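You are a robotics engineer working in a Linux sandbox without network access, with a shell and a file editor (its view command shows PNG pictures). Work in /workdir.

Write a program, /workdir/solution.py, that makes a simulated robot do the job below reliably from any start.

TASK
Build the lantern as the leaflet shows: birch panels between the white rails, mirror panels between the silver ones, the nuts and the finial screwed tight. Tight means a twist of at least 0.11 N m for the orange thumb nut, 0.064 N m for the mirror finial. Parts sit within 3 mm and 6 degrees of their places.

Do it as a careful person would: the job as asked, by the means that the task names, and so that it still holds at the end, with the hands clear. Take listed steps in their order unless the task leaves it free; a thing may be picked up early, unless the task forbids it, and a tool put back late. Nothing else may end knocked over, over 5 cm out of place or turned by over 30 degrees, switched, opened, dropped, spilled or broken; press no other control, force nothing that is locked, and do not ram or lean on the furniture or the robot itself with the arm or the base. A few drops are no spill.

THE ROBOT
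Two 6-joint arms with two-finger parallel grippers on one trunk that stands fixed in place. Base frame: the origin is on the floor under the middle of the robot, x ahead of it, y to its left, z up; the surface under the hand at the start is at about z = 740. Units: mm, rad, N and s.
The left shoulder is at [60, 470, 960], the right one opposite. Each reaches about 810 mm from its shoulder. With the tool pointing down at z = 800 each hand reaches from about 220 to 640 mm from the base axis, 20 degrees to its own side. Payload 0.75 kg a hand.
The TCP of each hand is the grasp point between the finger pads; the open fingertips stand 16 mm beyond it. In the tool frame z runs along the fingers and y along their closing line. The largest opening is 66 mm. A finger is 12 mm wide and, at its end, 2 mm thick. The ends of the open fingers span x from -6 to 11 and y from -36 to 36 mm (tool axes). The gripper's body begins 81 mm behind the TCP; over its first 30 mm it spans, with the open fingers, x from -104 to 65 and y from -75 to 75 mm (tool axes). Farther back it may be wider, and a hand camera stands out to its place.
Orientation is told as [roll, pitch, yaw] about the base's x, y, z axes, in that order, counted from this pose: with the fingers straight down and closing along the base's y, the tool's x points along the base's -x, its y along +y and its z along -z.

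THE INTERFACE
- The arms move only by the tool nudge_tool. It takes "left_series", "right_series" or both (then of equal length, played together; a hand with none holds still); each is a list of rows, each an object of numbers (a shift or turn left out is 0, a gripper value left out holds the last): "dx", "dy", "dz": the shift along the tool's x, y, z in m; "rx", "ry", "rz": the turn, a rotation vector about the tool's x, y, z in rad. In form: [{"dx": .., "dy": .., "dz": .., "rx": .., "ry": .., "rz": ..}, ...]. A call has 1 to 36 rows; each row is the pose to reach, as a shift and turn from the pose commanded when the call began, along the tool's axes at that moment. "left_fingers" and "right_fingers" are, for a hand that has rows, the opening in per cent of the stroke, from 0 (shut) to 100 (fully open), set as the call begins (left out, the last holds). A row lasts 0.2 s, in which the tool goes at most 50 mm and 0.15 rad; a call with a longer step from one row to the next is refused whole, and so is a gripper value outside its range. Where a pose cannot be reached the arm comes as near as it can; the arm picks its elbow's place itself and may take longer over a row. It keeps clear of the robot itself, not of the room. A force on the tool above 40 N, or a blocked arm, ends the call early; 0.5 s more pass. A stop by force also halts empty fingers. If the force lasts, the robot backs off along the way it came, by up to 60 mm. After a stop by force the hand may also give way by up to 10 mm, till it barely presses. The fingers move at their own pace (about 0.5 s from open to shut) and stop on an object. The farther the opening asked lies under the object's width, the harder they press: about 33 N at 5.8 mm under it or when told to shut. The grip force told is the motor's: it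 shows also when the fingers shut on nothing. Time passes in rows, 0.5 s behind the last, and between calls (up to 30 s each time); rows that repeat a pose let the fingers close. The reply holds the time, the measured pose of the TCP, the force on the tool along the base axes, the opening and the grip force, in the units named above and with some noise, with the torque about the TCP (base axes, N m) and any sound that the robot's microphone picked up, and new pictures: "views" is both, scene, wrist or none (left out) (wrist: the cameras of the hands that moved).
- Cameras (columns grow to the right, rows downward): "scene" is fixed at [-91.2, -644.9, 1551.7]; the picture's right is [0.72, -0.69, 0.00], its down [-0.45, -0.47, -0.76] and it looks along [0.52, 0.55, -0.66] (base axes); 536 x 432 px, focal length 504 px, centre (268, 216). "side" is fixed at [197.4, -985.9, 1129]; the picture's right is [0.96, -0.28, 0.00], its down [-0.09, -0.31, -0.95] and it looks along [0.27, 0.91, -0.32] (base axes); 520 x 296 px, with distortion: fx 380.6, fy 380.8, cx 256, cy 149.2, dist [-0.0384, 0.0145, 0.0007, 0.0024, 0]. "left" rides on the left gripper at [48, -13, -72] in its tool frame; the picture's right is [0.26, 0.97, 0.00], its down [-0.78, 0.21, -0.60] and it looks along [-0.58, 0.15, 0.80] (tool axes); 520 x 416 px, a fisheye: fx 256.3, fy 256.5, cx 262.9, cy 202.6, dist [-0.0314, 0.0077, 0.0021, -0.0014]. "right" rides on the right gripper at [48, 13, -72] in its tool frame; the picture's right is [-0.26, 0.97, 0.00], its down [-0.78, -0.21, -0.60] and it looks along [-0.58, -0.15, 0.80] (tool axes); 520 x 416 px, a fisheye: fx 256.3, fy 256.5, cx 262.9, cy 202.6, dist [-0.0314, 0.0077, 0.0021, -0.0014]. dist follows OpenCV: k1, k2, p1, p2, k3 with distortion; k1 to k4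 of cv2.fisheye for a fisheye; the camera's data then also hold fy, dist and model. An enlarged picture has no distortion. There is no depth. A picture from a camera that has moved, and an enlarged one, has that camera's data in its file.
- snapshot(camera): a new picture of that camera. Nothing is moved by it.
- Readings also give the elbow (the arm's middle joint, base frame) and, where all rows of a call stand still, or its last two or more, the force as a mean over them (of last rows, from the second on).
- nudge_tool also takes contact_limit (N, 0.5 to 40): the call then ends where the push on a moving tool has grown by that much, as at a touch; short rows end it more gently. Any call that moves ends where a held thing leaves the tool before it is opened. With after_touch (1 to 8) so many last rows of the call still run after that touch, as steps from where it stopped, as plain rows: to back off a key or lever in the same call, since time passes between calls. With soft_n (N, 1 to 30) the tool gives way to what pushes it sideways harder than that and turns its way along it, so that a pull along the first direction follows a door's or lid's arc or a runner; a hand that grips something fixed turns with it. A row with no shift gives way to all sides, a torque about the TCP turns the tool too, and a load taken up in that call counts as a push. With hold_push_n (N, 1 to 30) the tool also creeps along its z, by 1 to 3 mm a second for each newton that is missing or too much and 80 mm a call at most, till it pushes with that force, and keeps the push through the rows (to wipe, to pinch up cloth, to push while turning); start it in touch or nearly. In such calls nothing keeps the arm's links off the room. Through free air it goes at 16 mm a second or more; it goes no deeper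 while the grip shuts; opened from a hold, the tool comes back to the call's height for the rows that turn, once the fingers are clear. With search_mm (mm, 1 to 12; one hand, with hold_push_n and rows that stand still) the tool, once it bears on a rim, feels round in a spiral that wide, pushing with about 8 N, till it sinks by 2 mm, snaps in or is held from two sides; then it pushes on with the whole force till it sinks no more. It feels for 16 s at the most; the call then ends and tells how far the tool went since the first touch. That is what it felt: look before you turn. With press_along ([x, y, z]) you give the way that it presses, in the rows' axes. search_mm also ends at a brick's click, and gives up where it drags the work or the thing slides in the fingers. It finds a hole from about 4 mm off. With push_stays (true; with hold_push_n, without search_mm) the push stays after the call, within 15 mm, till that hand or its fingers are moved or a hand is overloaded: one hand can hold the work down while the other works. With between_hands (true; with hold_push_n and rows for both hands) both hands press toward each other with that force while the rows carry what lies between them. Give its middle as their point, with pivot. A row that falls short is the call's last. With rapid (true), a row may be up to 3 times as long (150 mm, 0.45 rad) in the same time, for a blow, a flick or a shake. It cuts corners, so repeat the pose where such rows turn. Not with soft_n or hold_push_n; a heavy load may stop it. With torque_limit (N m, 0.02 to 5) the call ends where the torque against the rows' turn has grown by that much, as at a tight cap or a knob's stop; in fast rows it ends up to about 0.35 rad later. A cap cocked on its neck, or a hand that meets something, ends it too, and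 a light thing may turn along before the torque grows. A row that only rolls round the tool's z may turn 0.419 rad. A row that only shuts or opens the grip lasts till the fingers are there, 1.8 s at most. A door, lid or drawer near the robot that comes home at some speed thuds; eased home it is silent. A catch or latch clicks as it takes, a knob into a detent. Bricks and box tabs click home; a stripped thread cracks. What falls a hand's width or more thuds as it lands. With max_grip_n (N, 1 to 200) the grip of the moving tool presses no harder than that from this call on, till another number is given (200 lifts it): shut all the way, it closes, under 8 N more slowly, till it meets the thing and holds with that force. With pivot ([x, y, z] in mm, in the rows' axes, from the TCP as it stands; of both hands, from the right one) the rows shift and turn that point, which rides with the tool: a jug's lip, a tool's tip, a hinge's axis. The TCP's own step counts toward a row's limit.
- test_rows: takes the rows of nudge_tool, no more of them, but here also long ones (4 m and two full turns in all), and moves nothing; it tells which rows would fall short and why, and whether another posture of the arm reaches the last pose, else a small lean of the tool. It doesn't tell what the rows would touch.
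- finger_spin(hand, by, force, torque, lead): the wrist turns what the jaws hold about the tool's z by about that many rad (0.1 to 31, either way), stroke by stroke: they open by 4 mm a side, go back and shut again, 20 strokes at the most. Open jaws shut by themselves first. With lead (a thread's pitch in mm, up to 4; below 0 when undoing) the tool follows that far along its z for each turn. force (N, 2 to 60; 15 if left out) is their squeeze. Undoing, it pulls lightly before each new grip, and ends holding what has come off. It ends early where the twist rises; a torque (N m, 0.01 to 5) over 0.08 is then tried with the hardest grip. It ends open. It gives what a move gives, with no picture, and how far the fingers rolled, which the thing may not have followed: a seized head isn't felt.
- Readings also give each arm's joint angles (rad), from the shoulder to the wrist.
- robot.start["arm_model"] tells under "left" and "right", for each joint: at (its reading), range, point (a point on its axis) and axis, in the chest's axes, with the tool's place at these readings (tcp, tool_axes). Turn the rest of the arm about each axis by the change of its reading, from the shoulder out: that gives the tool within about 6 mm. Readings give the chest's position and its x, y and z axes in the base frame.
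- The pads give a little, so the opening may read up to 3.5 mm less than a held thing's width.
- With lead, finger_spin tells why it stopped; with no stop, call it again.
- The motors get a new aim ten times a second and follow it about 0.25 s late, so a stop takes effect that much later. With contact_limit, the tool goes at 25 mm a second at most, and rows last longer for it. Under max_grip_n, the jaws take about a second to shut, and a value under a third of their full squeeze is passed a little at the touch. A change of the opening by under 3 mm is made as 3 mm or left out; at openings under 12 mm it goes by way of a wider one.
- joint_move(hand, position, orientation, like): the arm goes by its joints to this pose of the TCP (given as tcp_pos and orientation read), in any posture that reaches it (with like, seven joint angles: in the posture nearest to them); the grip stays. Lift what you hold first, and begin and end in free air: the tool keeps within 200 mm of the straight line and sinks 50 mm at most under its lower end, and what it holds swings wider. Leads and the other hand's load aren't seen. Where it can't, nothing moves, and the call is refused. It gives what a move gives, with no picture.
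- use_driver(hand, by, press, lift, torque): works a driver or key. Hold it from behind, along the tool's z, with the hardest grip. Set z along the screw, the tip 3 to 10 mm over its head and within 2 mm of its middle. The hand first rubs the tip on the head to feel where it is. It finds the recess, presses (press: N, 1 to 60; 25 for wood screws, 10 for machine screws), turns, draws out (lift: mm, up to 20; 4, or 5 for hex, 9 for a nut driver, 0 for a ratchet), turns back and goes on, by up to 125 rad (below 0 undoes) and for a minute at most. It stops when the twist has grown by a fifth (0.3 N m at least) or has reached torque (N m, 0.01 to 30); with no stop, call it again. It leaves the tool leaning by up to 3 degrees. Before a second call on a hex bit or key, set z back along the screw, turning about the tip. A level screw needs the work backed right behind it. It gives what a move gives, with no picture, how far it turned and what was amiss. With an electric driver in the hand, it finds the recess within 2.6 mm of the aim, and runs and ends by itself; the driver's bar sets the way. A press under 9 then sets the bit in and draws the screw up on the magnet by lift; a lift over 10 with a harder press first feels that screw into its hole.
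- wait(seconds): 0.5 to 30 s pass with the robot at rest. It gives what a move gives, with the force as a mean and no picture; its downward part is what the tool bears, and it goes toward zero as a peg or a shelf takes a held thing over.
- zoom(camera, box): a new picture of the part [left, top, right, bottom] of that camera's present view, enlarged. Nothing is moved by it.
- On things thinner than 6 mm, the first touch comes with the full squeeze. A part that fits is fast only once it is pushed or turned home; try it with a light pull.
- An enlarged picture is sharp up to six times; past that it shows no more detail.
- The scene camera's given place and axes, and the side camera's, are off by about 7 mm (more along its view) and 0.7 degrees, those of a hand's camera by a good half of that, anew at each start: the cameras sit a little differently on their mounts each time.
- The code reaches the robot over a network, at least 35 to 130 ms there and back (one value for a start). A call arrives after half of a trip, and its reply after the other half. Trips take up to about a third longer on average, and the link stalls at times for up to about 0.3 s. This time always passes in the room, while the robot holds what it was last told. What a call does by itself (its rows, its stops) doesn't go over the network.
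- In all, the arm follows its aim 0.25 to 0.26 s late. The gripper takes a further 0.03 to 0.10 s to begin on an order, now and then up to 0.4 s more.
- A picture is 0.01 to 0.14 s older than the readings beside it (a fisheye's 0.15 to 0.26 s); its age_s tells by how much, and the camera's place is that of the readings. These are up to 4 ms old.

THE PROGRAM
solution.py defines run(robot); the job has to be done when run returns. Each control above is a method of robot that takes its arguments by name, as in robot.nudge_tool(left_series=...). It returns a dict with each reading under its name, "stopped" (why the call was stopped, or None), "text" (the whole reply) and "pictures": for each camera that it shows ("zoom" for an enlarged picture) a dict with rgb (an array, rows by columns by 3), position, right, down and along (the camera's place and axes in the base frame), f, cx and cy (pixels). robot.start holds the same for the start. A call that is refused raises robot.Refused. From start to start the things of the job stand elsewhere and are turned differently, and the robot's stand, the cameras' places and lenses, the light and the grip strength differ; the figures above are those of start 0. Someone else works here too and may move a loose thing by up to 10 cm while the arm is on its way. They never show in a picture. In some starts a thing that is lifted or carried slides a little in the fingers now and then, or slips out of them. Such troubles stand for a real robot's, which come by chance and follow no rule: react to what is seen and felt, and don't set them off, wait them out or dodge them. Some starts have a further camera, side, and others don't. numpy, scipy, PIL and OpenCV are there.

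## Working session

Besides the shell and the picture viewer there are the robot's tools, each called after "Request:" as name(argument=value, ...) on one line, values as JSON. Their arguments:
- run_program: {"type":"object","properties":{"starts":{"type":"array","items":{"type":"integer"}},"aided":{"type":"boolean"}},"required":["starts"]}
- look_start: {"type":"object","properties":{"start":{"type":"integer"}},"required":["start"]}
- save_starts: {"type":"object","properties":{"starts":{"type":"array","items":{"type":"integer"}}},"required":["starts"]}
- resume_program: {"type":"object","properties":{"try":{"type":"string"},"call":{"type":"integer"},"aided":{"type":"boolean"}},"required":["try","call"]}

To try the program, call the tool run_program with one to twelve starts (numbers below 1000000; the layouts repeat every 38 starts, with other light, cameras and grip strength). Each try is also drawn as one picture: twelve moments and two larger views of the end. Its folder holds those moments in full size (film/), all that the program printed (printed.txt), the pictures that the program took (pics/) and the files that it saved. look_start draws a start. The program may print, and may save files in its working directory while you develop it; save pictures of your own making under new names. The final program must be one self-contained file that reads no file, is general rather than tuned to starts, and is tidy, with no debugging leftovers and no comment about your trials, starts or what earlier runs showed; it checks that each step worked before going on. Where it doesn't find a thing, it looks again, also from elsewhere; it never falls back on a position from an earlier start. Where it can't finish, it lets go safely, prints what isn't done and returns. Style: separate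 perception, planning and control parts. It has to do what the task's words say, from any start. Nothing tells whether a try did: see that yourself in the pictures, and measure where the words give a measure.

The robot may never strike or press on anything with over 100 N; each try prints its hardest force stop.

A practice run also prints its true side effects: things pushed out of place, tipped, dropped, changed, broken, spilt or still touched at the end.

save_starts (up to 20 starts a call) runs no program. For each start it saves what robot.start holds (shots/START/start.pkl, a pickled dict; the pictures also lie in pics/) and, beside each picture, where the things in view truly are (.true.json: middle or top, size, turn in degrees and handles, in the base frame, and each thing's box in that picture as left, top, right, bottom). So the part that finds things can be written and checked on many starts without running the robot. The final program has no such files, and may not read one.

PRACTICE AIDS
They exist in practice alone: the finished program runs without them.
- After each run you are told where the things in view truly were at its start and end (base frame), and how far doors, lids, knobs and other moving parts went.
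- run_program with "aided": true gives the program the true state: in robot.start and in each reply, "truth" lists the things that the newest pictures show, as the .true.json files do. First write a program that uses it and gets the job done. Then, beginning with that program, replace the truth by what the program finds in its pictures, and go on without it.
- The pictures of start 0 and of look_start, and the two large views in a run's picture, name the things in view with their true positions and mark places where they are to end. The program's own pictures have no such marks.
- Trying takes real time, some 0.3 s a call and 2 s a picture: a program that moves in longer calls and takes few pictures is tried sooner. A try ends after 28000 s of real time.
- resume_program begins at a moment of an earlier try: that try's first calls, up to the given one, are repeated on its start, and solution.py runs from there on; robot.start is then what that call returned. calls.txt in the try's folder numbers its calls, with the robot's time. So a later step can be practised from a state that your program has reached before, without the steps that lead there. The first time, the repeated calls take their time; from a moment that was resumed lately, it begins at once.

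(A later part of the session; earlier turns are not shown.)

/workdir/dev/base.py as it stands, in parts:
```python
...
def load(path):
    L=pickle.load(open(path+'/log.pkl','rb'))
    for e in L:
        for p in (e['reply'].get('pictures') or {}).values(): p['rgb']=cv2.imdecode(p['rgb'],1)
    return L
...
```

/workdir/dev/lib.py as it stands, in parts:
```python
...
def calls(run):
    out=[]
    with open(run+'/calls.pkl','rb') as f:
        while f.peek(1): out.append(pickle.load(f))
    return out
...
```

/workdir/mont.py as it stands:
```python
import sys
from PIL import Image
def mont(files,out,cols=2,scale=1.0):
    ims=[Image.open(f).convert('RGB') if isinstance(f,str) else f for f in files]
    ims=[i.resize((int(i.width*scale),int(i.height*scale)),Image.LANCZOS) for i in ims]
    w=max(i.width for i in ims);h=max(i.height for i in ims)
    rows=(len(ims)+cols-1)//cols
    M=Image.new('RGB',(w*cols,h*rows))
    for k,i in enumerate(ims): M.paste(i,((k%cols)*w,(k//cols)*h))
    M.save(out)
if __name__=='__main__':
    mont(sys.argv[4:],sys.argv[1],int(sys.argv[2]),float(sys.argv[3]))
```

```bash
cd /workdir; cat src/l_arm.py src/k_control.py
```

```text
class Arm:
    """One arm with its hand and camera, working in the world's axes."""

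    PAD_GIVE = 4.5

    def __init__(self, link, side, world):
        self.link, self.side, self.world = link, side, world
        self.drive = Drive(link, side)
        self.lens = View(link.robot.start["pictures"][side])
        self.other = self.load = None

    @property
    def calibration(self):
        return self.world.calibration

    @property
    def tool(self):
        return self.calibration.tool(self.side, self.drive.q)

    @property
    def goal(self):
        return self.calibration.tool(self.side, self.drive.goal)

    @property
    def held(self):
        """The pose of what the hand holds."""
        return self.tool @ self.load.in_hand

    def holding(self, pose):
        """The tool's pose at which what the hand holds is at a pose."""
        return pose @ inverse(self.load.in_hand)

    @property
    def hand(self):
        return Hand(self.side, self.drive.q, self.drive.opening, self.load)

    def room(self, *without, alone=False):
        return self.world.room(self.side, [] if alone else [self.other.hand], without)

    def readings(self, tool):
        q = self.calibration.readings(self.side, tool)
        if q is None:
            raise Trouble("a pose is out of reach")
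        return q

    def line(self, *tools):
        """The postures along straight lines through poses of the tool."""
        path = []
        for start, end in zip((self.goal, *tools), tools):
            count = int(max(np.array(gap(start, end)) / [8, 0.05])) + 1
            path += [self.readings(blend(start, end, step / count)) for step in range(1, count + 1)]
        return path

    def feels(self, width):
        """Whether the shut fingers have something of a width between them."""
        return self.drive.opening > max(1., width - self.PAD_GIVE)

    def _check(self, reply):
        """Raises what went wrong in a move, if anything did."""
        if self.load and not self.feels(self.load.grasp.width):
            lost, self.load = self.load.thing, None
            lost.pose = self.tool
            raise Lost(lost, "the %s slipped out of the fingers" % lost.kind.name)
        if reply["stopped"]:
            raise Trouble("the %s arm was stopped: %s" % (self.side, reply["stopped"]))

    def follow(self, path, **options):
        self._check(self.drive.follow(path, **options))

    def glide(self, *tools, **options):
        """Goes along straight lines through poses of the tool."""
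        self.follow(self.line(*tools), **options)

    def can_travel(self, q):
        return self.room().route(self.drive.goal, q, STROKE, self.load) is not None

    def travel(self, q, opening=None, **options):
        """Goes to a posture by a free way."""
        widest = max(self.drive.opening, opening or 0)
        route = self.room().route(self.drive.goal, q, widest, self.load)
        if route is None:
            raise Blocked("no free way for the %s arm" % self.side)
        self.follow(route, opening=opening, **options)
        off = np.abs(self.drive.q - q).max()
        note("travel", self.side, len(route), off * 1e3, self.drive.sure)
        if off > 0.04 or not self.drive.sure:
            self.drive.restart(q)

    def _step_to(self, point, target):
        """The turns of the three big joints that take a point of the hand to a target."""
        q, step = self.drive.q, np.zeros(6)
        for _ in range(3):
            tool = self.calibration.tool(self.side, q + step)
            slopes = tool[:3, :3] @ (adjoint(shift(*-point)) @ jacobian(self.side, q + step))[:3, :3]
            step[:3] += np.linalg.solve(slopes, target - apply(tool, point))
        return step, slopes

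    def aim(self, point, target, hover, tolerance, tries=8):
        """Sets a point of the hand over a target, so that the shoulder alone can take it there.

        Only the shoulder moves without jerks, and the wrist's joints are the worst.
        """
        for _ in range(tries):
            step, slopes = self._step_to(point, target)
            sideways = slopes[:2] - np.outer(slopes[:2, 1], slopes[2] / slopes[2, 1])
            misses = np.linalg.norm(sideways, axis=0) * np.abs(step[:3])
            height = slopes[2, 1] * -step[1]
            note("aim", self.side, misses * np.sign(step[:3]), height)
            step[:3] *= misses > np.array([0.7, np.inf, 1.]) * tolerance
            if abs(height - hover) > hover / 2:
                step[1] = (hover - height) / slopes[2, 1]
            if not step.any():
                break
            self._check(self.drive.trim(step))

    def dip(self, point, height):
        """Takes a point of the hand to a height with the shoulder alone."""
        here = apply(self.tool, point)
        rate = self._step_to(point, here)[1][2, 1]
        step = np.array([0, (height - here[2]) / rate, 0, 0, 0, 0])
        self._check(self.drive.trim(step, rows=1 + int(abs(height - here[2]) / 4)))

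    def grip(self, force=FULL_GRIP):
        self.drive.work_fingers(0., max_grip_n=force)

    def let_go(self, opening):
        self.load = None
        self.drive.work_fingers(opening)

    def back_out(self, by=None):
        """Goes straight up from wherever the hand is."""
        self.drive.relax()
        self.drive.follow(self.room().climb(self.drive.goal, self.drive.opening, self.load, by), speed=55.)

    def twist(self, axis):
        """The torque that is read about the vertical through a point (N m), the joints' friction included."""
        force, torque = (self.calibration.root[:3, :3] @ self.link.reply[self.side + name]
                         for name in ("_force", "_wrist_torque"))
        return (torque + np.cross(self.tool[:3, 3] - axis, force) / 1000)[2]

    def view_of(self, picture):
        q = self.drive.q
        tool = self.calibration.tool(self.side, q)
        blockers = [fingers(self.drive.opening).grown(1.5).at(tool),
                    hand_solids(self.other.side, self.other.drive.opening).grown(1.5).at(self.other.tool)]
        view = View(picture, tool @ self.calibration.mount[self.side], self.calibration.camera_cov(self.side, q),
                    Solids.join(blockers))
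        view.side, view.q = self.side, q
        return view

    def wide_picture(self):
        return self.link.call("snapshot", camera=self.side)["pictures"][self.side]

    def wide_view(self):
        return self.view_of(self.wide_picture())

    def close_view(self, points):
        """An enlarged view that takes in the given points, as far as the camera can."""
        pixels = self.lens.pixels(apply(inverse(self.calibration.camera(self.side, self.drive.q)), points))
        size = np.array(self.lens.rgb.shape[1::-1])
        low, high = np.clip(pixels.min(0), 0, size), np.clip(pixels.max(0), 0, size)
        half = np.clip((high - low).max() / 2 + 6, 42, size.min() / 2)
        middle = np.clip((low + high) / 2, half, size - half)
        frame = np.r_[middle - half, middle + half].tolist()
        return self.view_of(self.link.call("zoom", camera=self.side, box=frame)["pictures"]["zoom"])


class Screw:
    """Turns a threaded part down stroke by stroke, clockwise as seen from above.

    `angle` is how far the hand has turned within its sweep and `left` how far the part has yet to
    turn, both in degrees. The last strokes end with the fingers slipping, so the grip sets the twist.
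    """

    CATCH, TEST, OVERRUN = 60, 30, 540
    PUSH, RAISE = 5., 1.5
    FAST, SLOW = 1.4, 0.4

    def __init__(self, arm, put):
        self.arm, self.put, self.kind, self.grasp = arm, put, arm.load.thing.kind, arm.load.grasp
        self.thread, self.hold, self.sweep = self.kind.thread, inverse(arm.load.in_hand), round(put.sweep / DEG)
        self.angle, self.left = 0, self.thread.turn

    def pose(self, angle, left):
        return shift(z=self.thread.pitch * max(left, 0) / 360) @ self.put.pose @ turn_z(-angle * DEG)

    def tool(self, over):
        return shift(z=over) @ self.pose(self.angle, self.left) @ self.hold

    def _swing(self, angle, left, over, **options):
        count = 2 + abs(angle - self.angle) // 6
        steps = np.linspace((self.angle, self.left), (angle, left), count)
        path = [self.arm.readings(shift(z=over) @ self.pose(*step) @ self.hold) for step in steps]
        self.angle, self.left = angle, left
        self.arm.follow(path, **options)

    def start(self):
        """Turns the part a little under a light push, for the thread to catch."""
        by = min(self.CATCH, self.sweep)
        self._swing(by, self.left - by, -self.PUSH, speed=80.)

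    def turn(self, by, spin):
        """Grips the part and turns it on."""
        by = min(by, self.sweep - self.angle)
        wait = 2 if self.thread.grip == FULL_GRIP else 4
        self._swing(self.angle + by, self.left - by, 0., spin=spin, wait=wait, opening=0., max_grip_n=self.thread.grip)
        note("stroke", self.angle, self.left, self.arm.drive.opening, self.arm.twist(self.put.pose[:3, 3]), (self.arm.tool @ inverse(self.hold))[:3, 3] - self.pose(self.angle, self.left)[:3, 3])
        if not self.arm.feels(self.grasp.width):
            raise Trouble("the fingers came off the %s" % self.kind.name)

    def turn_back(self):
        """Lets go, and turns back to the first angle at which the fingers fit on the part again."""
        self.hold = self.grasp.tool
        angle = self.angle % (360 // self.kind.folds) if self.kind.folds else 0
        self._swing(angle, self.left, self.RAISE, spin=self.FAST, wait=2, opening=self.put.opening)
        note("back", (self.arm.tool @ inverse(self.hold))[:3, 3] - self.pose(self.angle, self.left)[:3, 3])

    def run_down(self):
        wrist = np.linalg.norm(apply(self.hold, (0, 0, -HAND))[:2])
        while self.left > 0:
            if self.angle == self.sweep:
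                self.turn_back()
            self.turn(self.left, min(self.FAST, np.sqrt(110 / (wrist + 1))))

    def tighten_round(self):
        """Tight once two short strokes have taken the twist, over what the same stroke reads with open fingers."""
        axis, passed = self.put.pose[:3, 3], 0
        self.turn_back()
        self._swing(self.TEST, self.left, 0., spin=self.SLOW)
        idle = self.arm.twist(axis)
        while passed < 2 and self.left > -self.OVERRUN:
            self.turn_back()
            self.turn(self.TEST, self.SLOW)
            note("twist", self.arm.twist(axis) - idle, idle)
            passed += self.arm.twist(axis) - idle > self.thread.twist
        return passed == 2

    def tighten_square(self):
        """Tight once the part stays behind and its corners force the fingers apart."""
        while self.left > -self.OVERRUN:
            if self.angle == self.sweep:
                self.turn_back()
            self.turn(self.TEST, self.SLOW)
            if self.arm.drive.opening > self.grasp.width + 1.5:
                return True
        return False

    def drive_home(self):
        self.run_down()
        if not (self.tighten_square() if self.kind.folds else self.tighten_round()):
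            raise Trouble("the %s doesn't get tight" % self.kind.name)


# ======================================================================
# Control: the arms
# ======================================================================

class Link:
    """Passes calls on to the robot and keeps the newest readings."""

    def __init__(self, robot):
        self.robot, self.reply = robot, robot.start

    def call(self, name, **arguments):
        try:
            reply = getattr(self.robot, name)(**arguments)
        except self.robot.Refused as refusal:
            raise Trouble("the robot refused %s: %s" % (name, refusal))
        if "left_tcp_pos" in reply:
            self.reply = reply
        return reply

    def pose(self, side):
        roll, pitch, yaw = self.reply[side + "_orientation"]
        return shift(*self.reply[side + "_tcp_pos"]) @ turn_z(yaw) @ turn_y(pitch) @ turn_x(roll) @ TOOL_DOWN

    def joints(self, side):
        """The joints' readings, refined by the reading of the tool's pose."""
        q = np.delete(self.reply[side + "_joint angles"], 2)
        weights = 1 / np.r_[[0.17] * 3, [0.8e-3] * 3]
        slopes = jacobian(side, q) * weights[:, None]
        miss = to_twist(inverse(forward(side, q)) @ self.pose(side)) * weights
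        return q + np.linalg.solve(slopes.T @ slopes + np.eye(6) / 0.6e-3 ** 2, slopes.T @ miss)


class Play:
    """How far each joint rests from its command: it sags, and friction holds it back.

    `bearing` is 1 or -1 for a joint that is being dragged one way or the other.
    """

    SAG = np.array([0, 3.0, 2.2, 6., 6., 6.]) * 1e-3
    FRICTION = np.array([1.5, 3., 6., 4., 4., 5.]) * 1e-3
    FRICTION_UNDER_LOAD = np.array([0, 1.7, 0, 0, 0, 0]) * 1e-3
    TAKE_UP = 1.2e-3

    def __init__(self, side):
        self.side, self.bearing = side, np.zeros(6)

    def lag(self, q):
        torques = weight_torques(self.side, q)
        return self.SAG * torques - self.bearing * (self.FRICTION + self.FRICTION_UNDER_LOAD * np.abs(torques))

    def command(self, previous, q):
        """The command that takes the joints on from one posture to the next."""
        self.bearing = np.clip(self.bearing + (q - previous) / self.TAKE_UP, -1, 1)
        return q - self.lag(q)


class Drive:
    """Moves one arm so that its joints' readings follow a path.

    The robot takes steps from its last command, so that command is kept count of. After a stop it
    is only guessed, and the drive isn't `sure` till it is restarted.
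    """

    ROW_TIME, ROW_STEP, SPIN = 0.2, np.array([49, 0.147]), 0.68

    def __init__(self, link, side):
        self.link, self.side, self.play = link, side, Play(side)
        self.goal = self.command = self.q
        self.sure = False

    @property
    def q(self):
        return self.link.joints(self.side)

    @property
    def opening(self):
        return self.link.reply[self.side + "_gripper_width"]

    def _rest_at(self, q):
        self.play.bearing[:] = 0
        self.goal, self.command = q, q - self.play.lag(q)

    def restart(self, q):
        """Commands a posture outright. For free air."""
        self._rest_at(q)
        aim = forward(self.side, self.command)
        r = aim @ TOOL_DOWN
        orientation = [np.arctan2(r[2, 1], r[2, 2]), -np.arcsin(r[2, 0]), np.arctan2(r[1, 0], r[0, 0])]
        reply = self.link.call("joint_move", hand=self.side, position=aim[:3, 3].tolist(),
                               orientation=[float(angle) for angle in orientation], like=np.insert(q, 2, 0).tolist())
        self.sure = not reply["stopped"]

    def timed(self, path, speed, spin):
        """One posture a row along a path, gently gaining and losing speed."""
        path = np.array([self.goal] + list(path))
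        path = np.vstack([path[:1]] + [np.linspace(a, b, 2 + int(np.abs(b - a).max() / 0.08))[1:]
                                       for a, b in zip(path, path[1:])])
        tools = [forward(self.side, q) for q in path]
        steps = np.c_[[gap(a, b) for a, b in zip(tools, tools[1:])], np.abs(np.diff(path, axis=0)).max(1)]
        limits = np.array([speed, spin, 1.6 * spin]) * self.ROW_TIME
        rows = np.r_[0, np.cumsum((steps / limits).max(1) + 1e-9)]
        for count in itertools.count(max(1, int(rows[-1]))):
            middles = np.arange(count) + 0.5
            paces = np.minimum(1, np.minimum(middles / 1.5, (count - middles) / 2))
            if paces.sum() >= rows[-1]:
                marks = np.cumsum(paces) / paces.sum() * rows[-1]
                return list(np.array([np.interp(marks, rows, column) for column in path.T]).T)

    def _nudge(self, twists, opening=None, **options):
        rows = [dict(zip(("dx", "dy", "dz", "rx", "ry", "rz"), (twist / [1e3, 1e3, 1e3, 1, 1, 1]).tolist()))
                for twist in twists]
        if opening is not None:
            options[self.side + "_fingers"] = float(np.clip(100 * opening / STROKE, 0, 100))
        reply = self.link.call("nudge_tool", **{self.side + "_series": rows}, **options)
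        if reply["stopped"]:
            self._rest_at(self.q)
            self.sure = False
        return reply

    def send(self, postures, **options):
        """Plays one posture a row. Returns the last reply; after a stop the rest is left out."""
        commands = [self.play.command(*pair) for pair in zip([self.goal, *postures], postures)]
        self.goal = postures[-1]
        return self._command(commands, **options)

    def _command(self, commands, **options):
        aims, self.command = [forward(self.side, self.command)], commands[-1]
        for command in commands:
            aim = forward(self.side, command)
            parts = int(max(np.array(gap(aims[-1], aim)) / self.ROW_STEP) / (3 if options.get("rapid") else 1)) + 1
            aims += [blend(aims[-1], aim, part / parts) for part in range(1, parts + 1)]
        while True:
            twists = [to_twist(inverse(aims[0]) @ aim) for aim in aims[1:37]]
            twists = list(itertools.takewhile(lambda twist: np.linalg.norm(twist[3:]) < 2.9, twists))
            reply, aims = self._nudge(twists, **options), aims[len(twists):]
            if reply["stopped"] or len(aims) == 1:
                return reply

    def follow(self, path, speed=220., spin=None, wait=0, rest=0, **options):
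        """Follows a path of postures. It may wait for some rows before that, and rest for some after."""
        spin = spin or min(self.SPIN, speed / 90)
        if spin > self.SPIN:
            options["rapid"] = True
        postures = self.timed(path, speed, spin)
        return self.send([self.goal] * wait + postures + postures[-1:] * rest, **options)

    def work_fingers(self, opening, **options):
        return self._nudge([np.zeros(6)], opening, **options)

    def trim(self, step, rows=1):
        """Turns some joints by a small step from where they are, and lets the others rest.

        A joint that has stuck harder than expected gets its step on top of its last command.
        """
        self.goal, self.play.bearing = self.q + step, np.sign(step)
        expected, further = self.goal - self.play.lag(self.goal), self.command + step
        end = np.where(step * (further - expected) > 0, further, expected)
        start = np.where(step == 0, end, self.command + np.sign(step) * np.maximum(abs(end - self.command) - abs(step), 0))
        return self._command(list(np.linspace(start, end, rows + 1)[1:]))

    def relax(self):
        """Takes any push off, by commanding the posture that the arm is in."""
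        self.play.bearing[:] = 0
        self.goal = self.q
        return self.send([self.goal])
```

```bash
cd /workdir; grep -vE " (aim|travel|found|cand|anchor|stroke|back) " runs/020_start132/log.txt | awk '$1>=330 && $1<=690' | cut -c1-190
```

```text
 332  513.6 gripped 4.00 [ 0.14  0.6  -0.84  0.26  0.31 -0.14] 29.80
 334  518.9 watch [np.float64(2.3), np.float64(1.6), np.float64(1.4), np.float64(1.3), np.float64(1.2), np.float64(1.1), np.float64(1.0), np.float64(0.9)] -inf
 338  524.8 held birch panel 0.82 172 [-0.5  -0.26 -0.1 ] [ 0.66 -0.29  0.01] [0.16 0.18 0.23]
 348  536.2 PECK birch panel (0, 0) [ 0.23 -1.04  1.31] [-0.75 -0.24 -0.27]
 351  537.9 held birch panel 0.81 143 [ 0.48 -0.67  0.85] [-0.07  0.66  0.04] [0.22 0.21 0.25]
 360  547.5 PECK birch panel (0, 0) [-0.27 -0.29  0.7 ] [-1.37  1.67 -0.68]
 363  549.1 held birch panel 0.86 137 [-0.36  0.48 -0.05] [-0.13 -0.33 -0.42] [0.19 0.22 0.26]
 367  553.9 PECK birch panel (-1.5, 0) [0.85 0.77 1.12] [-0.67 -0.73  0.23]
 370  555.5 held birch panel 0.83 135 [-0.04 -0.06  0.33] [-0.03  0.13 -0.33] [0.21 0.23 0.25]
 375  561.2 PECK birch panel (1.3, 0) [-0.41 -1.23  1.37] [-0.57  0.02 -0.39]
 378  562.9 held birch panel 0.84 150 [ 0.45  1.38 -0.3 ] [-0.6  -0.67  0.04] [0.18 0.21 0.25]
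 384  569.8 PECK birch panel (-0.7, 1.3) [ 2.28 -0.84  2.56] [-0.93 -0.09  0.3 ]
 387  571.4 held birch panel 0.82 132 [ 0.17 -0.5   0.47] [-0.06  0.5   0.06] [0.21 0.23 0.24]
 395  579.6 PECK birch panel (-0.7, -1.3) [-1.16  0.68  2.19] [-0.87  0.84 -0.17]
 398  581.3 held birch panel 0.86 148 [ 0.34 -0.15 -0.21] [-0.06  0.06 -0.03] [0.17 0.22 0.26]
 401  585.3 PECK birch panel (0.7, 1.3) [ 1.61 -1.11  2.13] [-0.04 -0.64  0.5 ]
 404  587.0 held birch panel 0.78 131 [-0.46  0.11  0.29] [ 0.11 -0.1  -0.05] [0.21 0.23 0.25]
 407  591.0 PECK birch panel (0.7, -1.3) [-1.61  0.06  2.59] [-0.38 -0.29 -0.2 ]
 410  592.7 held birch panel 0.82 137 [ 0.09  0.3  -0.66] [-0.08 -0.24 -0.06] [0.17 0.22 0.25]
 410  592.7 TROUBLE the birch panel doesn't go into its place
 414  597.8 CHECKPOINT birch panel cpu 44.70 wall 2175.62
 415  601.6 TROUBLE no free way for the left arm
 419  605.9 CHECKPOINT birch panel cpu 46.90 wall 2193.36
 420  611.7 watch [np.float64(2.3), np.float64(1.6), np.float64(1.4), np.float64(1.4), np.float64(1.2), np.float64(1.1), np.float64(1.0), np.float64(0.9)] -1.32
 424  617.0 held birch panel 0.79 170 [ 0.04 -0.21 -0.35] [ 0.17 -0.01  0.6 ] [0.17 0.19 0.26]
 435  628.9 PECK birch panel (0, 0) [ 0.4   0.95 -0.56] [-0.55  1.15 -1.31]
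 438  630.6 held birch panel 0.85 151 [ 0.71 -0.35  0.09] [-0.15  0.32 -0.19] [0.19 0.22 0.28]
 441  635.0 PECK birch panel (0, 0) [-0.01 -0.44  0.43] [-0.27  0.39 -0.14]
 444  636.7 held birch panel 0.87 150 [ 0.27 -0.24  0.04] [-0.09  0.22  0.44] [0.18 0.22 0.27]
 447  640.5 PECK birch panel (-1.5, 0) [0.18 1.32 1.45] [-0.64 -0.74  0.14]
 450  642.1 held birch panel 0.84 130 [-0.63  0.26  0.19] [ 0.05 -0.24 -0.22] [0.22 0.24 0.27]
 459  651.4 PECK birch panel (1.3, 0) [ 0.81 -2.24  1.8 ] [-0.93  0.52  0.24]
 462  653.1 held birch panel 0.84 141 [-0.17  0.28  0.54] [ 0.02 -0.25 -0.34] [0.19 0.22 0.25]
 469  660.3 PECK birch panel (-0.7, 1.3) [1.62 0.22 2.54] [-0.56  0.92 -0.22]
 472  662.0 held birch panel 0.86 157 [ 0.24 -0.27  0.18] [-0.04  0.28 -0.19] [0.17 0.22 0.25]
 482  672.2 PECK birch panel (-0.7, -1.3) [-0.91  1.69  2.45] [-0.49  0.05 -0.34]
 485  673.9 held birch panel 0.82 150 [ 0.5   0.04 -0.55] [-0.17 -0.05  0.34] [0.19 0.21 0.29]
 494  683.3 PECK birch panel (0.7, 1.3) [ 1.55 -0.44  1.94] [-0.68  0.68  0.3 ]
 497  684.9 held birch panel 0.82 145 [-0.08  0.25 -0.17] [-0.01 -0.22  0.36] [0.19 0.21 0.25]
 502  691.2 PECK birch panel (0.7, -1.3) [-0.24 -0.74  0.57] [-0.29 -0.31 -0.23]
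 505  692.9 held birch panel 0.83 149 [ 0.34  0.38 -0.07] [-0.33 -0.13 -0.17] [0.19 0.21 0.29]
 505  692.9 TROUBLE the birch panel doesn't go into its place
 509  698.3 CHECKPOINT birch panel cpu 52.49 wall 2507.65
 510  702.6 TROUBLE no free way for the left arm
 514  707.3 CHECKPOINT birch panel cpu 55.69 wall 2532.52
 515  709.1 watch [np.float64(2.3), np.float64(1.6), np.float64(1.4), np.float64(1.4), np.float64(1.2), np.float64(1.1), np.float64(1.0), np.float64(0.9)] -1.39
 519  714.6 held birch panel 0.77 172 [ 0.29  0.18 -0.47] [-0.18  0.18 -0.05] [0.17 0.19 0.25]
 528  724.8 PECK birch panel (0, 0) [ 0.11 -0.37  1.66] [-0.95 -0.15  0.25]
 531  726.5 held birch panel 0.80 128 [ 0.01 -0.09  0.82] [-0.2   0.09 -0.45] [0.22 0.25 0.27]
 540  736.6 PECK birch panel (0, 0) [0.93 1.16 0.76] [-1.95 -0.77 -0.46]
 543  738.3 held birch panel 0.78 125 [-0.18  0.63  0.34] [-0.25 -0.22 -0.73] [0.2  0.25 0.25]
 545  741.4 PECK birch panel (-1.5, 0) [0.17 1.26 1.29] [-0.7  -0.84 -0.81]
 548  743.1 held birch panel 0.88 113 [ 3.13 -1.98  0.48] [-0.76  2.11  1.15] [0.2  0.24 0.24]
 558  753.9 PECK birch panel (1.3, 0) [ 1.8  -2.19  1.44] [-0.87  1.69 -0.79]
 561  755.5 held birch panel 0.83 145 [-0.32  1.67 -0.68] [-0.32 -1.27  0.93] [0.27 0.2  0.28]
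 565  760.7 PECK birch panel (-0.7, 1.3) [ 1.87 -0.27  0.09] [ 0.1  -0.03  0.03]
 568  762.3 held birch panel 0.80 142 [-1.03  0.53 -0.34] [ 0.41 -0.54 -0.89] [0.21 0.21 0.29]
 576  771.6 TEXT nudge_tool None left hand out of reach, approached as far as the arm can: row 2 (row 2: joint 2 at its end (1 is at the shoulder); short by 3.0 mm and 0.0 rad)
 576  771.6 PECK birch panel (-0.7, -1.3) [ 0.03 -1.29 -0.58] [ 0.67  0.   -0.36]
 579  773.5 held birch panel 0.83 145 [-0.07 -0.16  0.13] [-0.38  0.08 -1.05] [0.2  0.21 0.25]
 589  784.3 PECK birch panel (0.7, 1.3) [1.63 1.02 1.01] [ 1.39  4.88 -0.18]
 592  786.1 held birch panel 0.82 161 [ 0.63  0.36 -0.13] [-0.22  0.15  0.77] [0.19 0.19 0.28]
 602  796.5 PECK birch panel (0.7, -1.3) [-0.57  3.8   2.34] [-0.07  3.51  0.71]
 605  798.4 held birch panel 0.85 163 [ 0.9   1.31 -0.14] [-0.86 -0.14  0.28] [0.19 0.18 0.25]
 606  800.1 TROUBLE the birch panel doesn't go into its place
 610  806.0 CHECKPOINT birch panel cpu 60.81 wall 2896.95
 611  807.4 watch [np.float64(2.2), np.float64(1.5), np.float64(1.4), np.float64(1.2), np.float64(1.1), np.float64(1.1), np.float64(1.0), np.float64(1.0)] 2.28
 614  810.2 held birch panel 0.82 169 [ 0.05 -0.05 -0.13] [ 0.06 -0.03  0.22] [0.15 0.19 0.21]
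 624  821.2 PECK birch panel (0, 0) [1.36 0.8  0.48] [0.55 3.73 0.95]
 627  823.0 held birch panel 0.86 161 [ 0.82 -0.84  0.04] [-0.07  0.59 -0.01] [0.18 0.19 0.28]
 637  833.4 PECK birch panel (0, 0) [2.18 2.78 2.02] [-0.44  3.92  1.  ]
 640  835.3 held birch panel 0.86 160 [-0.04  0.07  0.  ] [ 0.04 -0.14  0.34] [0.18 0.19 0.28]
 650  845.8 PECK birch panel (-1.5, 0) [-1.13  4.34  1.65] [0.04 3.44 1.19]
 653  847.7 held birch panel 0.83 162 [-0.34  0.34 -0.35] [ 0.07 -0.38  0.19] [0.18 0.19 0.27]
 663  858.2 PECK birch panel (1.3, 0) [ 1.37 -1.38  1.28] [0.32 3.41 0.87]
 666  860.1 held birch panel 0.88 159 [ 0.05 -0.13  0.06] [-0.    0.06  0.31] [0.17 0.19 0.26]
 675  869.5 PECK birch panel (-0.7, 1.3) [2.25 1.91 1.23] [0.68 3.69 0.88]
 678  871.4 held birch panel 0.89 160 [ 0.14  0.04 -0.17] [-0.16  0.05 -0.04] [0.17 0.2  0.26]
 684  878.2 PECK birch panel (-0.7, -1.3) [ 2.19  1.17 -1.29] [0.5  2.4  0.58]
 687  880.1 held birch panel 0.90 157 [ 0.48 -0.57  0.29] [0.09 0.41 0.01] [0.17 0.2  0.26]
```

```bash
cd /workdir; cat dev/lib.py; grep -vE " (aim|travel|found|cand|anchor|stroke|back) " runs/020_start132/log.txt | awk '$1>=684 && $1<=740' | cut -c1-190; grep -E "PLAN" runs/020_start132/log.txt | cut -c1-150
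```

```text
import glob,pickle,time,sys,os
SRC=''.join(open(f).read() for f in sorted(glob.glob('/workdir/src/[a-z]_*.py')))
for a in sys.argv[1:]:
    if a.startswith('SCALE='): SRC=SRC.replace('SCALE = 1.008',a)
open('/workdir/tmp/all.py','w').write(SRC)
exec(compile(SRC,'/workdir/tmp/all.py','exec'))
np.set_printoptions(precision=2,suppress=True,linewidth=170)
from PIL import Image
sys.path.insert(0,'/workdir')
from mont import mont
def oldload(path):
    L=pickle.load(open(path+'/log.pkl','rb'))
    for e in L:
        for p in (e['reply'].get('pictures') or {}).values(): p['rgb']=cv2.imdecode(p['rgb'],1)
    return L
def draw(view,model,pose,sc=1.,im=None,col=(255,0,0),gamma=1.):
    if im is None: im=cv2.resize((255*(view.rgb/255)**gamma).clip(0,255).astype(np.uint8),None,fx=sc,fy=sc,interpolation=cv2.INTER_CUBIC)
    if model is None: return im
    E=visible_edges(model,pose,view)
    for u in (view.pixels(apply(inverse(view.pose)@pose,E[:,:3]))+.5)*sc-.5:
        cv2.circle(im,(int(u[0]*16),int(u[1]*16)),10,col,-1,cv2.LINE_AA,4)
    return im
def sheet(ims,cols=3,sc=1,out='/workdir/tmp/a.png'): mont([Image.fromarray(i) for i in ims],out,cols,sc)
exec(open('/workdir/dev/harness.py').read())
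def note(*a): print(' '.join('%.2f' % x if isinstance(x, (float, np.floating)) else str(x) for x in a))
np.set_printoptions(precision=2,suppress=True,linewidth=170)
def calls(run):
    out=[]
    with open(run+'/calls.pkl','rb') as f:
        while f.peek(1): out.append(pickle.load(f))
    return out
def replay(run):
    """(call, side, joint command path, q reading, reply, args)"""
    aim={}; out=[]; L=Link.__new__(Link)
    for n,name,a,r in calls(run):
        if name=='joint_move':
            ro,p,y=a['orientation']; s=a['hand']; aim[s]=shift(*a['position'])@turn_z(y)@turn_y(p)@turn_x(ro)@TOOL_DOWN
            L.reply=r; out.append((n,s,np.array([backward(s,aim[s])]),L.joints(s),r,a))
        if name=='nudge_tool':
            for s in SIDES:
                if s+'_series' in a and s in aim:
                    P=[aim[s]@from_twist(np.array([w[k] for k in ('dx','dy','dz','rx','ry','rz')])*[1e3,1e3,1e3,1,1,1]) for w in a[s+'_series']]
                    aim[s]=P[-1]; L.reply=r; Q=[backward(s,p) for p in P]
                    if all(q is not None for q in Q): out.append((n,s,np.array(Q),L.joints(s),r,a))
    return out
def scatter(x,y,xl,yl,title='',col=None,size=(380,260),grid=5,lines=False):
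    im=np.full((size[1],size[0],3),255,np.uint8); f=lambda a,b:(int((a-xl[0])/(xl[1]-xl[0])*size[0]),int((yl[1]-b)/(yl[1]-yl[0])*size[1]))
    gx,gy=grid if isinstance(grid,tuple) else (grid,grid)
    for g in np.arange(np.ceil(xl[0]/gx)*gx,xl[1],gx): cv2.line(im,f(g,yl[0]),f(g,yl[1]),(0,0,0) if abs(g)<1e-9 else (220,220,220))
    for g in np.arange(np.ceil(yl[0]/gy)*gy,yl[1],gy): cv2.line(im,f(xl[0],g),f(xl[1],g),(0,0,0) if abs(g)<1e-9 else (220,220,220))
    for k,(a,b) in enumerate(zip(x,y)):
        cv2.circle(im,f(a,b),2,(255,0,0) if col is None else col[k],-1)
        if lines and k: cv2.line(im,f(x[k-1],y[k-1]),f(a,b),(150,150,150))
    cv2.putText(im,title,(3,12),0,.4,(0,0,0)); cv2.rectangle(im,(0,0),(size[0]-1,size[1]-1),(0,0,0)); return im

def _balls(self,d):
    self.__dict__.update(d)
    if 'balls' not in d:
        B=[]
        for P in self.planes:
            p=self.points[(self.points@P[:,:3].T+P[:,3]).max(1)<.7]
            if not len(p): B.append([0,0,0,1e4]); continue
            m=(p.min(0)+p.max(0))/2; B.append([*m,np.linalg.norm(p-m,axis=1).max()+4])
        self.balls=np.array(B)
Solids.__setstate__=_balls
 684  878.2 PECK birch panel (-0.7, -1.3) [ 2.19  1.17 -1.29] [0.5  2.4  0.58]
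 687  880.1 held birch panel 0.90 157 [ 0.48 -0.57  0.29] [0.09 0.41 0.01] [0.17 0.2  0.26]
 694  888.0 PECK birch panel (0.7, 1.3) [ 1.63 -1.1  -1.54] [0.94 3.31 0.47]
 695  889.3 lower 22.80 [2.48 2.09 0.23] [-0.24  0.83 -0.04] [-13.6, 7.7, 1.1]
 702  897.2 placed birch panel 0.91 153 [-0.36  1.23 -0.15 -0.47 -0.07  0.07] [0.36 0.23 0.28]
 702  897.2 CHECKPOINT birch panel cpu 65.96 wall 3269.28
 702  897.2 PLAN birch panel left 10.80 40.00 False [-56.4   0.   15.8] 0.00
 704  906.0 seen birch panel 0.83 0.56 95 [ 0.38 -1.53 -0.58  0.   -0.12  1.19]
 714  917.5 gripped 4.00 [-0.76 -2.15 -2.69 -1.66 -0.46  0.84] 30.10
 717  925.8 watch [np.float64(2.8), np.float64(2.7), np.float64(2.6), np.float64(2.5), np.float64(2.5), np.float64(2.5), np.float64(2.4), np.float64(2.3)] 1.07
 721  932.2 held birch panel 0.76 157 [ 0.94 -0.39 -2.  ] [ 0.21 -0.5   0.72] [0.2  0.11 0.12]
 731  943.1 PECK birch panel (0, 0) [0.03 0.98 1.95] [-1.42  0.63  2.93]
 734  945.0 held birch panel 0.76 86 [ 1.52  0.37 -0.57] [ 0.01 -0.62  0.77] [0.96 0.15 0.37]
  71  114.1 PLAN candle right 4.24 20.00 True [ 0.   0.  15.8] 0.00
 101  171.8 PLAN post left 2.06 40.00 True [ 56.4  -32.56  15.8 ] 0.00
 133  226.4 PLAN post right 1.84 40.00 True [ -0.   -65.13  15.8 ] 0.00
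 174  279.1 PLAN post left 1.02 30.00 True [56.4  32.56 15.8 ] 0.00
 205  324.4 PLAN post left 2.82 20.00 False [-72.21 122.29   0.  ] 0.00
 229  360.6 PLAN post right 0.48 20.00 True [-56.4  -32.56  15.8 ] 0.00
 260  402.2 PLAN post left 0.58 20.00 True [ 0.   65.13 15.8 ] 0.00
 287  443.1 PLAN post left 1.90 40.00 True [-56.4   32.56  15.8 ] 0.00
 321  496.0 PLAN birch panel left 16.80 60.08 True [ 28.2  -48.84  15.8 ] 0.00
 702  897.2 PLAN birch panel left 10.80 40.00 False [-56.4   0.   15.8] 0.00
 770  978.1 PLAN birch panel right 5.35 40.00 True [28.2  48.84 15.8 ] 0.00
 812 1064.6 PLAN birch panel left 4.61 40.00 True [-56.4   0.   15.8] 0.00
 843 1107.3 PLAN mirror panel left 3.81 30.00 True [56.4  0.  15.8] 0.00
 870 1144.6 PLAN mirror panel left 8.70 30.00 False [-28.2   48.84  15.8 ] 0.00
 897 1192.3 PLAN mirror panel right 4.01 30.00 True [-28.2  -48.84  15.8 ] 0.00
 931 1243.4 PLAN mirror panel left 4.90 40.00 True [-28.2   48.84  15.8 ] 0.00
 968 1296.5 PLAN frame right 1.03 30.00 True [  0.    0.  110.6] 0.00
1012 1354.3 PLAN nut right 4.53 40.00 True [ -0.   -65.13 119.1 ] 70.00
1123 1609.6 PLAN nut right 5.31 45.00 True [ 56.4   32.56 119.1 ] 60.00
1174 1685.9 PLAN nut left 3.15 30.00 True [ 56.4   32.56 119.1 ] 100.00
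```

```bash
cd /workdir; cat > tmp/q1.py <<'E'
import sys,pickle,numpy as np
np.set_printoptions(precision=3,suppress=True,linewidth=200)
run,lo,hi,side=sys.argv[1],int(sys.argv[2]),int(sys.argv[3]),sys.argv[4]
f=open(run+'/calls.pkl','rb')
while f.peek(1):
    i,n,a,r=pickle.load(f)
    if lo<=i<=hi and side+'_force' in r and n not in('zoom','snapshot'):
        print(i,n[:5],[k[0] for k in a if k.endswith('series')],len(a.get(side+'_series',[])),'%.1f'%r['t'],np.array(r[side+'_tcp_pos']),np.delete(r[side+'_joint angles'],2),np.array(r[side+'_force']),r[side+'_gripper_width'])
E
python3 tmp/q1.py runs/020_start132 334 410 left
```

```text
334 nudge ['l'] 13 518.9 [575.5  -6.6 992.6] [ 0.545  1.007  0.497  0.93   1.066 -1.232] [11.2 -7.6  0.5] 4.0
335 nudge ['r'] 0 522.1 [575.7  -6.4 990.9] [ 0.545  1.005  0.503  0.932  1.063 -1.234] [10.2 -6.5  1. ] 4.0
336 nudge ['l'] 10 524.8 [577.   -6.4 891.2] [ 0.545  1.073  0.7    1.073  0.922 -1.487] [-0.9  0.2  2. ] 4.0
339 nudge ['l'] 4 527.4 [589.2  -4.9 884.7] [ 0.534  1.162  0.536  1.007  0.97  -1.4  ] [-14.2   8.    1.5] 4.0
340 nudge ['l'] 1 528.4 [594.4  -6.1 886. ] [ 0.531  1.203  0.456  0.995  0.986 -1.379] [-10.4   5.4   1.9] 4.0
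341 nudge ['l'] 1 529.3 [590.2  -4.  876.5] [ 0.532  1.19   0.501  0.99   0.984 -1.379] [ 17.3 -10.2  -4.2] 4.0
342 nudge ['l'] 1 530.3 [594.2  -6.8 895.1] [ 0.534  1.194  0.442  0.976  0.997 -1.354] [-11.5   7.3   1.1] 4.0
343 nudge ['l'] 1 531.4 [590.3  -6.1 875.3] [ 0.536  1.222  0.435  0.962  1.009 -1.335] [ 1.9 -0.7  3.2] 4.0
344 nudge ['l'] 1 532.3 [594.8  -7.8 894.1] [ 0.534  1.232  0.361  0.942  1.03  -1.3  ] [-1.   0.7  1.4] 4.0
345 nudge ['l'] 1 533.1 [593.1  -6.3 883.3] [ 0.534  1.23   0.394  0.948  1.019 -1.318] [ 5.7 -2.6  0.2] 4.0
346 nudge ['l'] 1 534.2 [590.2  -6.7 875.6] [ 0.538  1.227  0.419  0.949  1.014 -1.328] [13.2 -8.1 -3.9] 4.0
347 nudge ['l'] 1 535.1 [591.7  -7.8 879.9] [ 0.538  1.225  0.415  0.955  1.007 -1.337] [ 2.4 -1.3 -4.7] 4.0
348 nudge ['l'] 2 536.2 [591.9  -6.5 876.7] [ 0.534  1.222  0.438  0.976  0.998 -1.354] [10.  -3.7  6.8] 4.0
349 nudge ['l'] 5 537.9 [590.2  -4.9 885.5] [ 0.534  1.171  0.517  0.998  0.977 -1.393] [ 16.7 -10.2  -3.1] 4.0
352 nudge ['l'] 1 539.5 [591.   -5.2 886.9] [ 0.534  1.169  0.515  1.     0.974 -1.4  ] [-5.9  3.2  1.8] 4.0
353 nudge ['l'] 1 540.5 [590.8  -6.  882.2] [ 0.534  1.18   0.508  0.998  0.972 -1.4  ] [-12.6   7.3   2.2] 4.0
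354 nudge ['l'] 1 541.5 [588.5  -7.3 879.6] [ 0.539  1.18   0.513  0.993  0.972 -1.398] [12.  -7.3 -2.5] 4.0
355 nudge ['l'] 1 542.3 [588.9  -7.2 877.9] [ 0.539  1.18   0.52   0.997  0.965 -1.407] [14.9 -8.3 -3.3] 4.0
356 nudge ['l'] 1 543.2 [588.9  -6.8 883.7] [ 0.539  1.169  0.52   0.993  0.969 -1.403] [ 8.8 -4.4 -3.7] 4.0
357 nudge ['l'] 1 544.1 [590.   -6.8 883.5] [ 0.539  1.168  0.525  0.993  0.963 -1.414] [ 7.4 -4.4 -3.1] 4.0
358 nudge ['l'] 1 545.1 [587.9  -7.8 878.3] [ 0.543  1.168  0.541  0.997  0.955 -1.424] [11.5 -6.7 -2.7] 4.0
359 nudge ['l'] 1 546.0 [589.3  -8.1 884. ] [ 0.543  1.168  0.522  0.984  0.962 -1.407] [ 0.2  0.9 -5.3] 4.0
360 nudge ['l'] 4 547.5 [588.4  -7.9 875.1] [ 0.541  1.192  0.497  0.977  0.974 -1.396] [-12.3   7.2   4. ] 4.0
361 nudge ['l'] 5 549.1 [591.5  -5.3 883.3] [ 0.531  1.192  0.482  1.     0.99  -1.37 ] [ 5.7 -3.3  0. ] 4.0
364 nudge ['l'] 1 550.7 [592.7  -5.1 883.5] [ 0.531  1.194  0.48   0.997  0.986 -1.368] [ 9.6 -5.8 -2. ] 4.0
365 nudge ['l'] 1 551.6 [592.5  -5.3 882. ] [ 0.532  1.192  0.487  0.998  0.979 -1.374] [12.4 -6.6 -2.8] 4.0
366 nudge ['l'] 1 552.4 [592.1  -5.7 885.1] [ 0.534  1.185  0.49   0.997  0.979 -1.372] [16.6 -8.4 -4.4] 4.0
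367 nudge ['l'] 4 553.9 [592.2  -4.8 875.9] [ 0.532  1.206  0.476  0.993  0.984 -1.363] [-11.5   7.2   4.1] 4.0
368 nudge ['l'] 5 555.5 [591.1  -5.2 885.1] [ 0.532  1.183  0.496  1.004  0.984 -1.384] [17.2 -9.7 -3.9] 4.0
371 nudge ['l'] 1 557.1 [593.9  -6.2 885.2] [ 0.531  1.201  0.463  1.004  0.984 -1.382] [-13.4   7.7   1.8] 4.0
372 nudge ['l'] 1 558.0 [593.9  -6.6 885.3] [ 0.532  1.201  0.463  0.997  0.983 -1.381] [11.4 -6.  -2. ] 4.0
373 nudge ['l'] 1 558.9 [593.7  -6.6 885. ] [ 0.532  1.201  0.463  0.998  0.983 -1.379] [ 8.7 -4.3 -1. ] 4.0
374 nudge ['l'] 1 559.7 [592.9  -7.4 883.8] [ 0.534  1.201  0.463  0.991  0.983 -1.37 ] [-4.1  2.7 -0.7] 4.0
375 nudge ['l'] 4 561.2 [592.4  -6.9 875.6] [ 0.534  1.216  0.456  0.99   0.986 -1.365] [-11.9   6.8   5.4] 4.0
376 nudge ['l'] 5 562.9 [590.7  -6.4 884.8] [ 0.534  1.175  0.513  1.004  0.972 -1.384] [17.  -9.5 -3.8] 4.0
379 nudge ['l'] 1 564.5 [593.2  -4.6 885.5] [ 0.532  1.178  0.506  1.004  0.97  -1.388] [-12.4   6.3   1.9] 4.0
380 nudge ['l'] 1 565.4 [594.2  -5.6 883.3] [ 0.532  1.189  0.492  1.     0.967 -1.388] [-12.3   7.2   1.6] 4.0
381 nudge ['l'] 1 566.3 [592.2  -5.  877.1] [ 0.534  1.187  0.511  1.002  0.963 -1.396] [14.1 -8.2 -1.5] 4.0
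382 nudge ['l'] 1 567.1 [592.4  -5.8 886.2] [ 0.536  1.169  0.52   1.002  0.96  -1.398] [17.  -9.3 -3.3] 4.0
383 nudge ['l'] 1 568.1 [593.1  -6.2 888.5] [ 0.536  1.169  0.513  1.002  0.96  -1.396] [-5.7  2.9 -1.5] 4.0
384 nudge ['l'] 5 569.8 [593.1  -5.1 877.1] [ 0.532  1.187  0.513  1.009  0.958 -1.4  ] [-4.9  4.1  5.3] 4.0
385 nudge ['l'] 5 571.4 [591.   -5.5 884.6] [ 0.532  1.161  0.55   1.033  0.953 -1.428] [17.4 -9.7 -4.2] 4.0
388 nudge ['l'] 1 573.0 [591.5  -5.8 885.2] [ 0.534  1.159  0.552  1.033  0.948 -1.435] [ 8.6 -3.9 -2.5] 4.0
389 nudge ['l'] 1 573.8 [590.9  -7.  884.1] [ 0.536  1.159  0.557  1.035  0.942 -1.44 ] [12.6 -6.  -1.7] 4.0
390 nudge ['l'] 1 574.7 [590.4  -6.8 883.4] [ 0.536  1.159  0.559  1.035  0.942 -1.44 ] [ 4.9 -3.2 -0.9] 4.0
391 nudge ['l'] 1 575.5 [589.7  -6.2 881.6] [ 0.536  1.159  0.559  1.026  0.948 -1.429] [-9.   5.1  0.1] 4.0
392 nudge ['l'] 1 576.4 [590.3  -6.7 884.2] [ 0.536  1.159  0.552  1.025  0.948 -1.431] [-5.4  2.7 -0.9] 4.0
393 nudge ['l'] 1 577.3 [590.4  -6.7 884.5] [ 0.536  1.159  0.552  1.025  0.948 -1.431] [ 6.3 -2.5 -1.8] 4.0
394 nudge ['l'] 1 578.1 [589.6  -7.3 883.7] [ 0.538  1.157  0.555  1.026  0.944 -1.435] [11.6 -6.5 -1.7] 4.0
395 nudge ['l'] 4 579.6 [589.2  -7.  876.2] [ 0.538  1.169  0.555  1.025  0.946 -1.433] [-2.4  2.2  3.6] 4.0
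396 nudge ['l'] 5 581.3 [589.6  -6.  886.9] [ 0.532  1.161  0.543  1.035  0.965 -1.414] [ 2.3 -1.3  2.4] 4.0
399 nudge ['l'] 1 583.0 [589.6  -5.9 886.4] [ 0.532  1.161  0.543  1.033  0.965 -1.407] [-8.2  3.9  1.5] 4.0
400 nudge ['l'] 1 583.9 [594.3  -5.  883.1] [ 0.527  1.189  0.503  1.031  0.967 -1.403] [-12.1   7.9   2.3] 4.0
401 nudge ['l'] 4 585.3 [594.2  -4.2 876.3] [ 0.527  1.199  0.501  1.033  0.969 -1.398] [-12.9   8.4   6.4] 4.0
402 nudge ['l'] 5 587.0 [592.7  -4.1 884.4] [ 0.529  1.18   0.513  1.028  0.972 -1.401] [16.  -8.8 -4.4] 4.0
405 nudge ['l'] 1 588.6 [593.5  -6.8 885.6] [ 0.531  1.194  0.483  1.023  0.976 -1.398] [-5.2  3.1  2.1] 4.0
406 nudge ['l'] 1 589.5 [592.8  -7.4 883.3] [ 0.532  1.197  0.48   1.016  0.976 -1.391] [12.1 -5.7 -2.7] 4.0
407 nudge ['l'] 4 591.0 [591.1  -6.7 876.6] [ 0.532  1.201  0.492  1.019  0.974 -1.395] [-0.8  0.8  3.7] 4.0
408 nudge ['l'] 5 592.7 [590.8  -6.3 884.5] [ 0.534  1.171  0.527  1.023  0.965 -1.405] [17.7 -9.7 -3.9] 4.0
```

```bash
cd /workdir; cat tmp/v1.py; OMP_NUM_THREADS=1 python3 tmp/v1.py runs/020_start132 held 336 365
```

```text
exec(open('/workdir/dev/lib.py').read())
run,tags,lo,hi=sys.argv[1],sys.argv[2].split(','),int(sys.argv[3]),int(sys.argv[4])
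ims=[]
for e in kept('/workdir/runs/'+run):
    if e['tag'] in tags and lo<=e['call']<=hi:
        for v in e['views']:
            sc=400/v.rgb.shape[1]
            im=draw(v,e['kind'],e['guess'],sc,col=(0,255,255),gamma=.7); im=draw(v,e['kind'],e['pose'],sc,im=im)
            cv2.putText(im,'%d %s %s'%(e['call'],e['tag'],v.side),(3,12),0,.45,(255,255,0)); ims.append(im)
sheet(ims[:12],4)Traceback (most recent call last):
  File "/workdir/tmp/v1.py", line 4, in <module>
    for e in kept('/workdir/runs/'+run):
             ~~~~^^^^^^^^^^^^^^^^^^^^^^
  File "<string>", line 30, in kept
FileNotFoundError: [Errno 2] No such file or directory: '/workdir/runs/runs/020_start132/keep.pkl'
```

View /workdir/tmp/a.png

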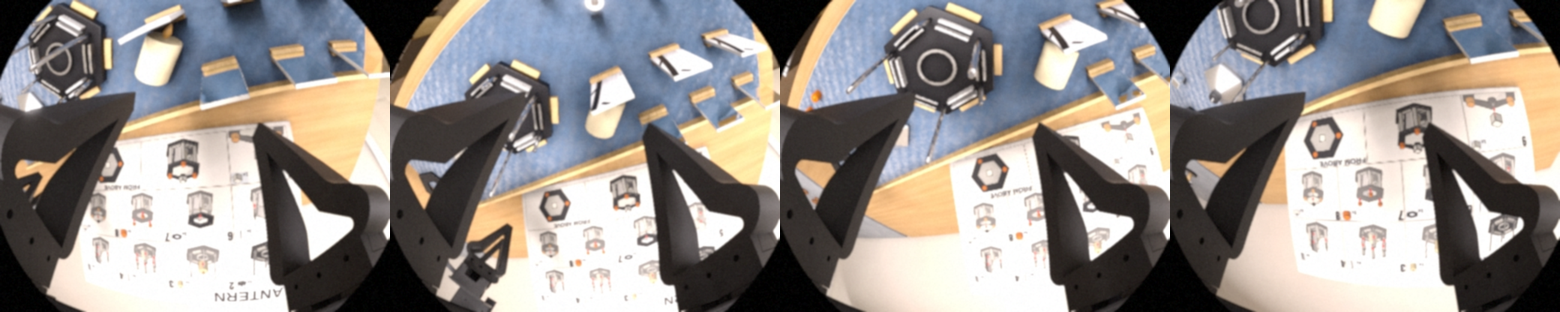

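```bash
cd /workdir; OMP_NUM_THREADS=1 python3 tmp/v1.py 020_start132 held 336 380
```

```text
(no output)
```

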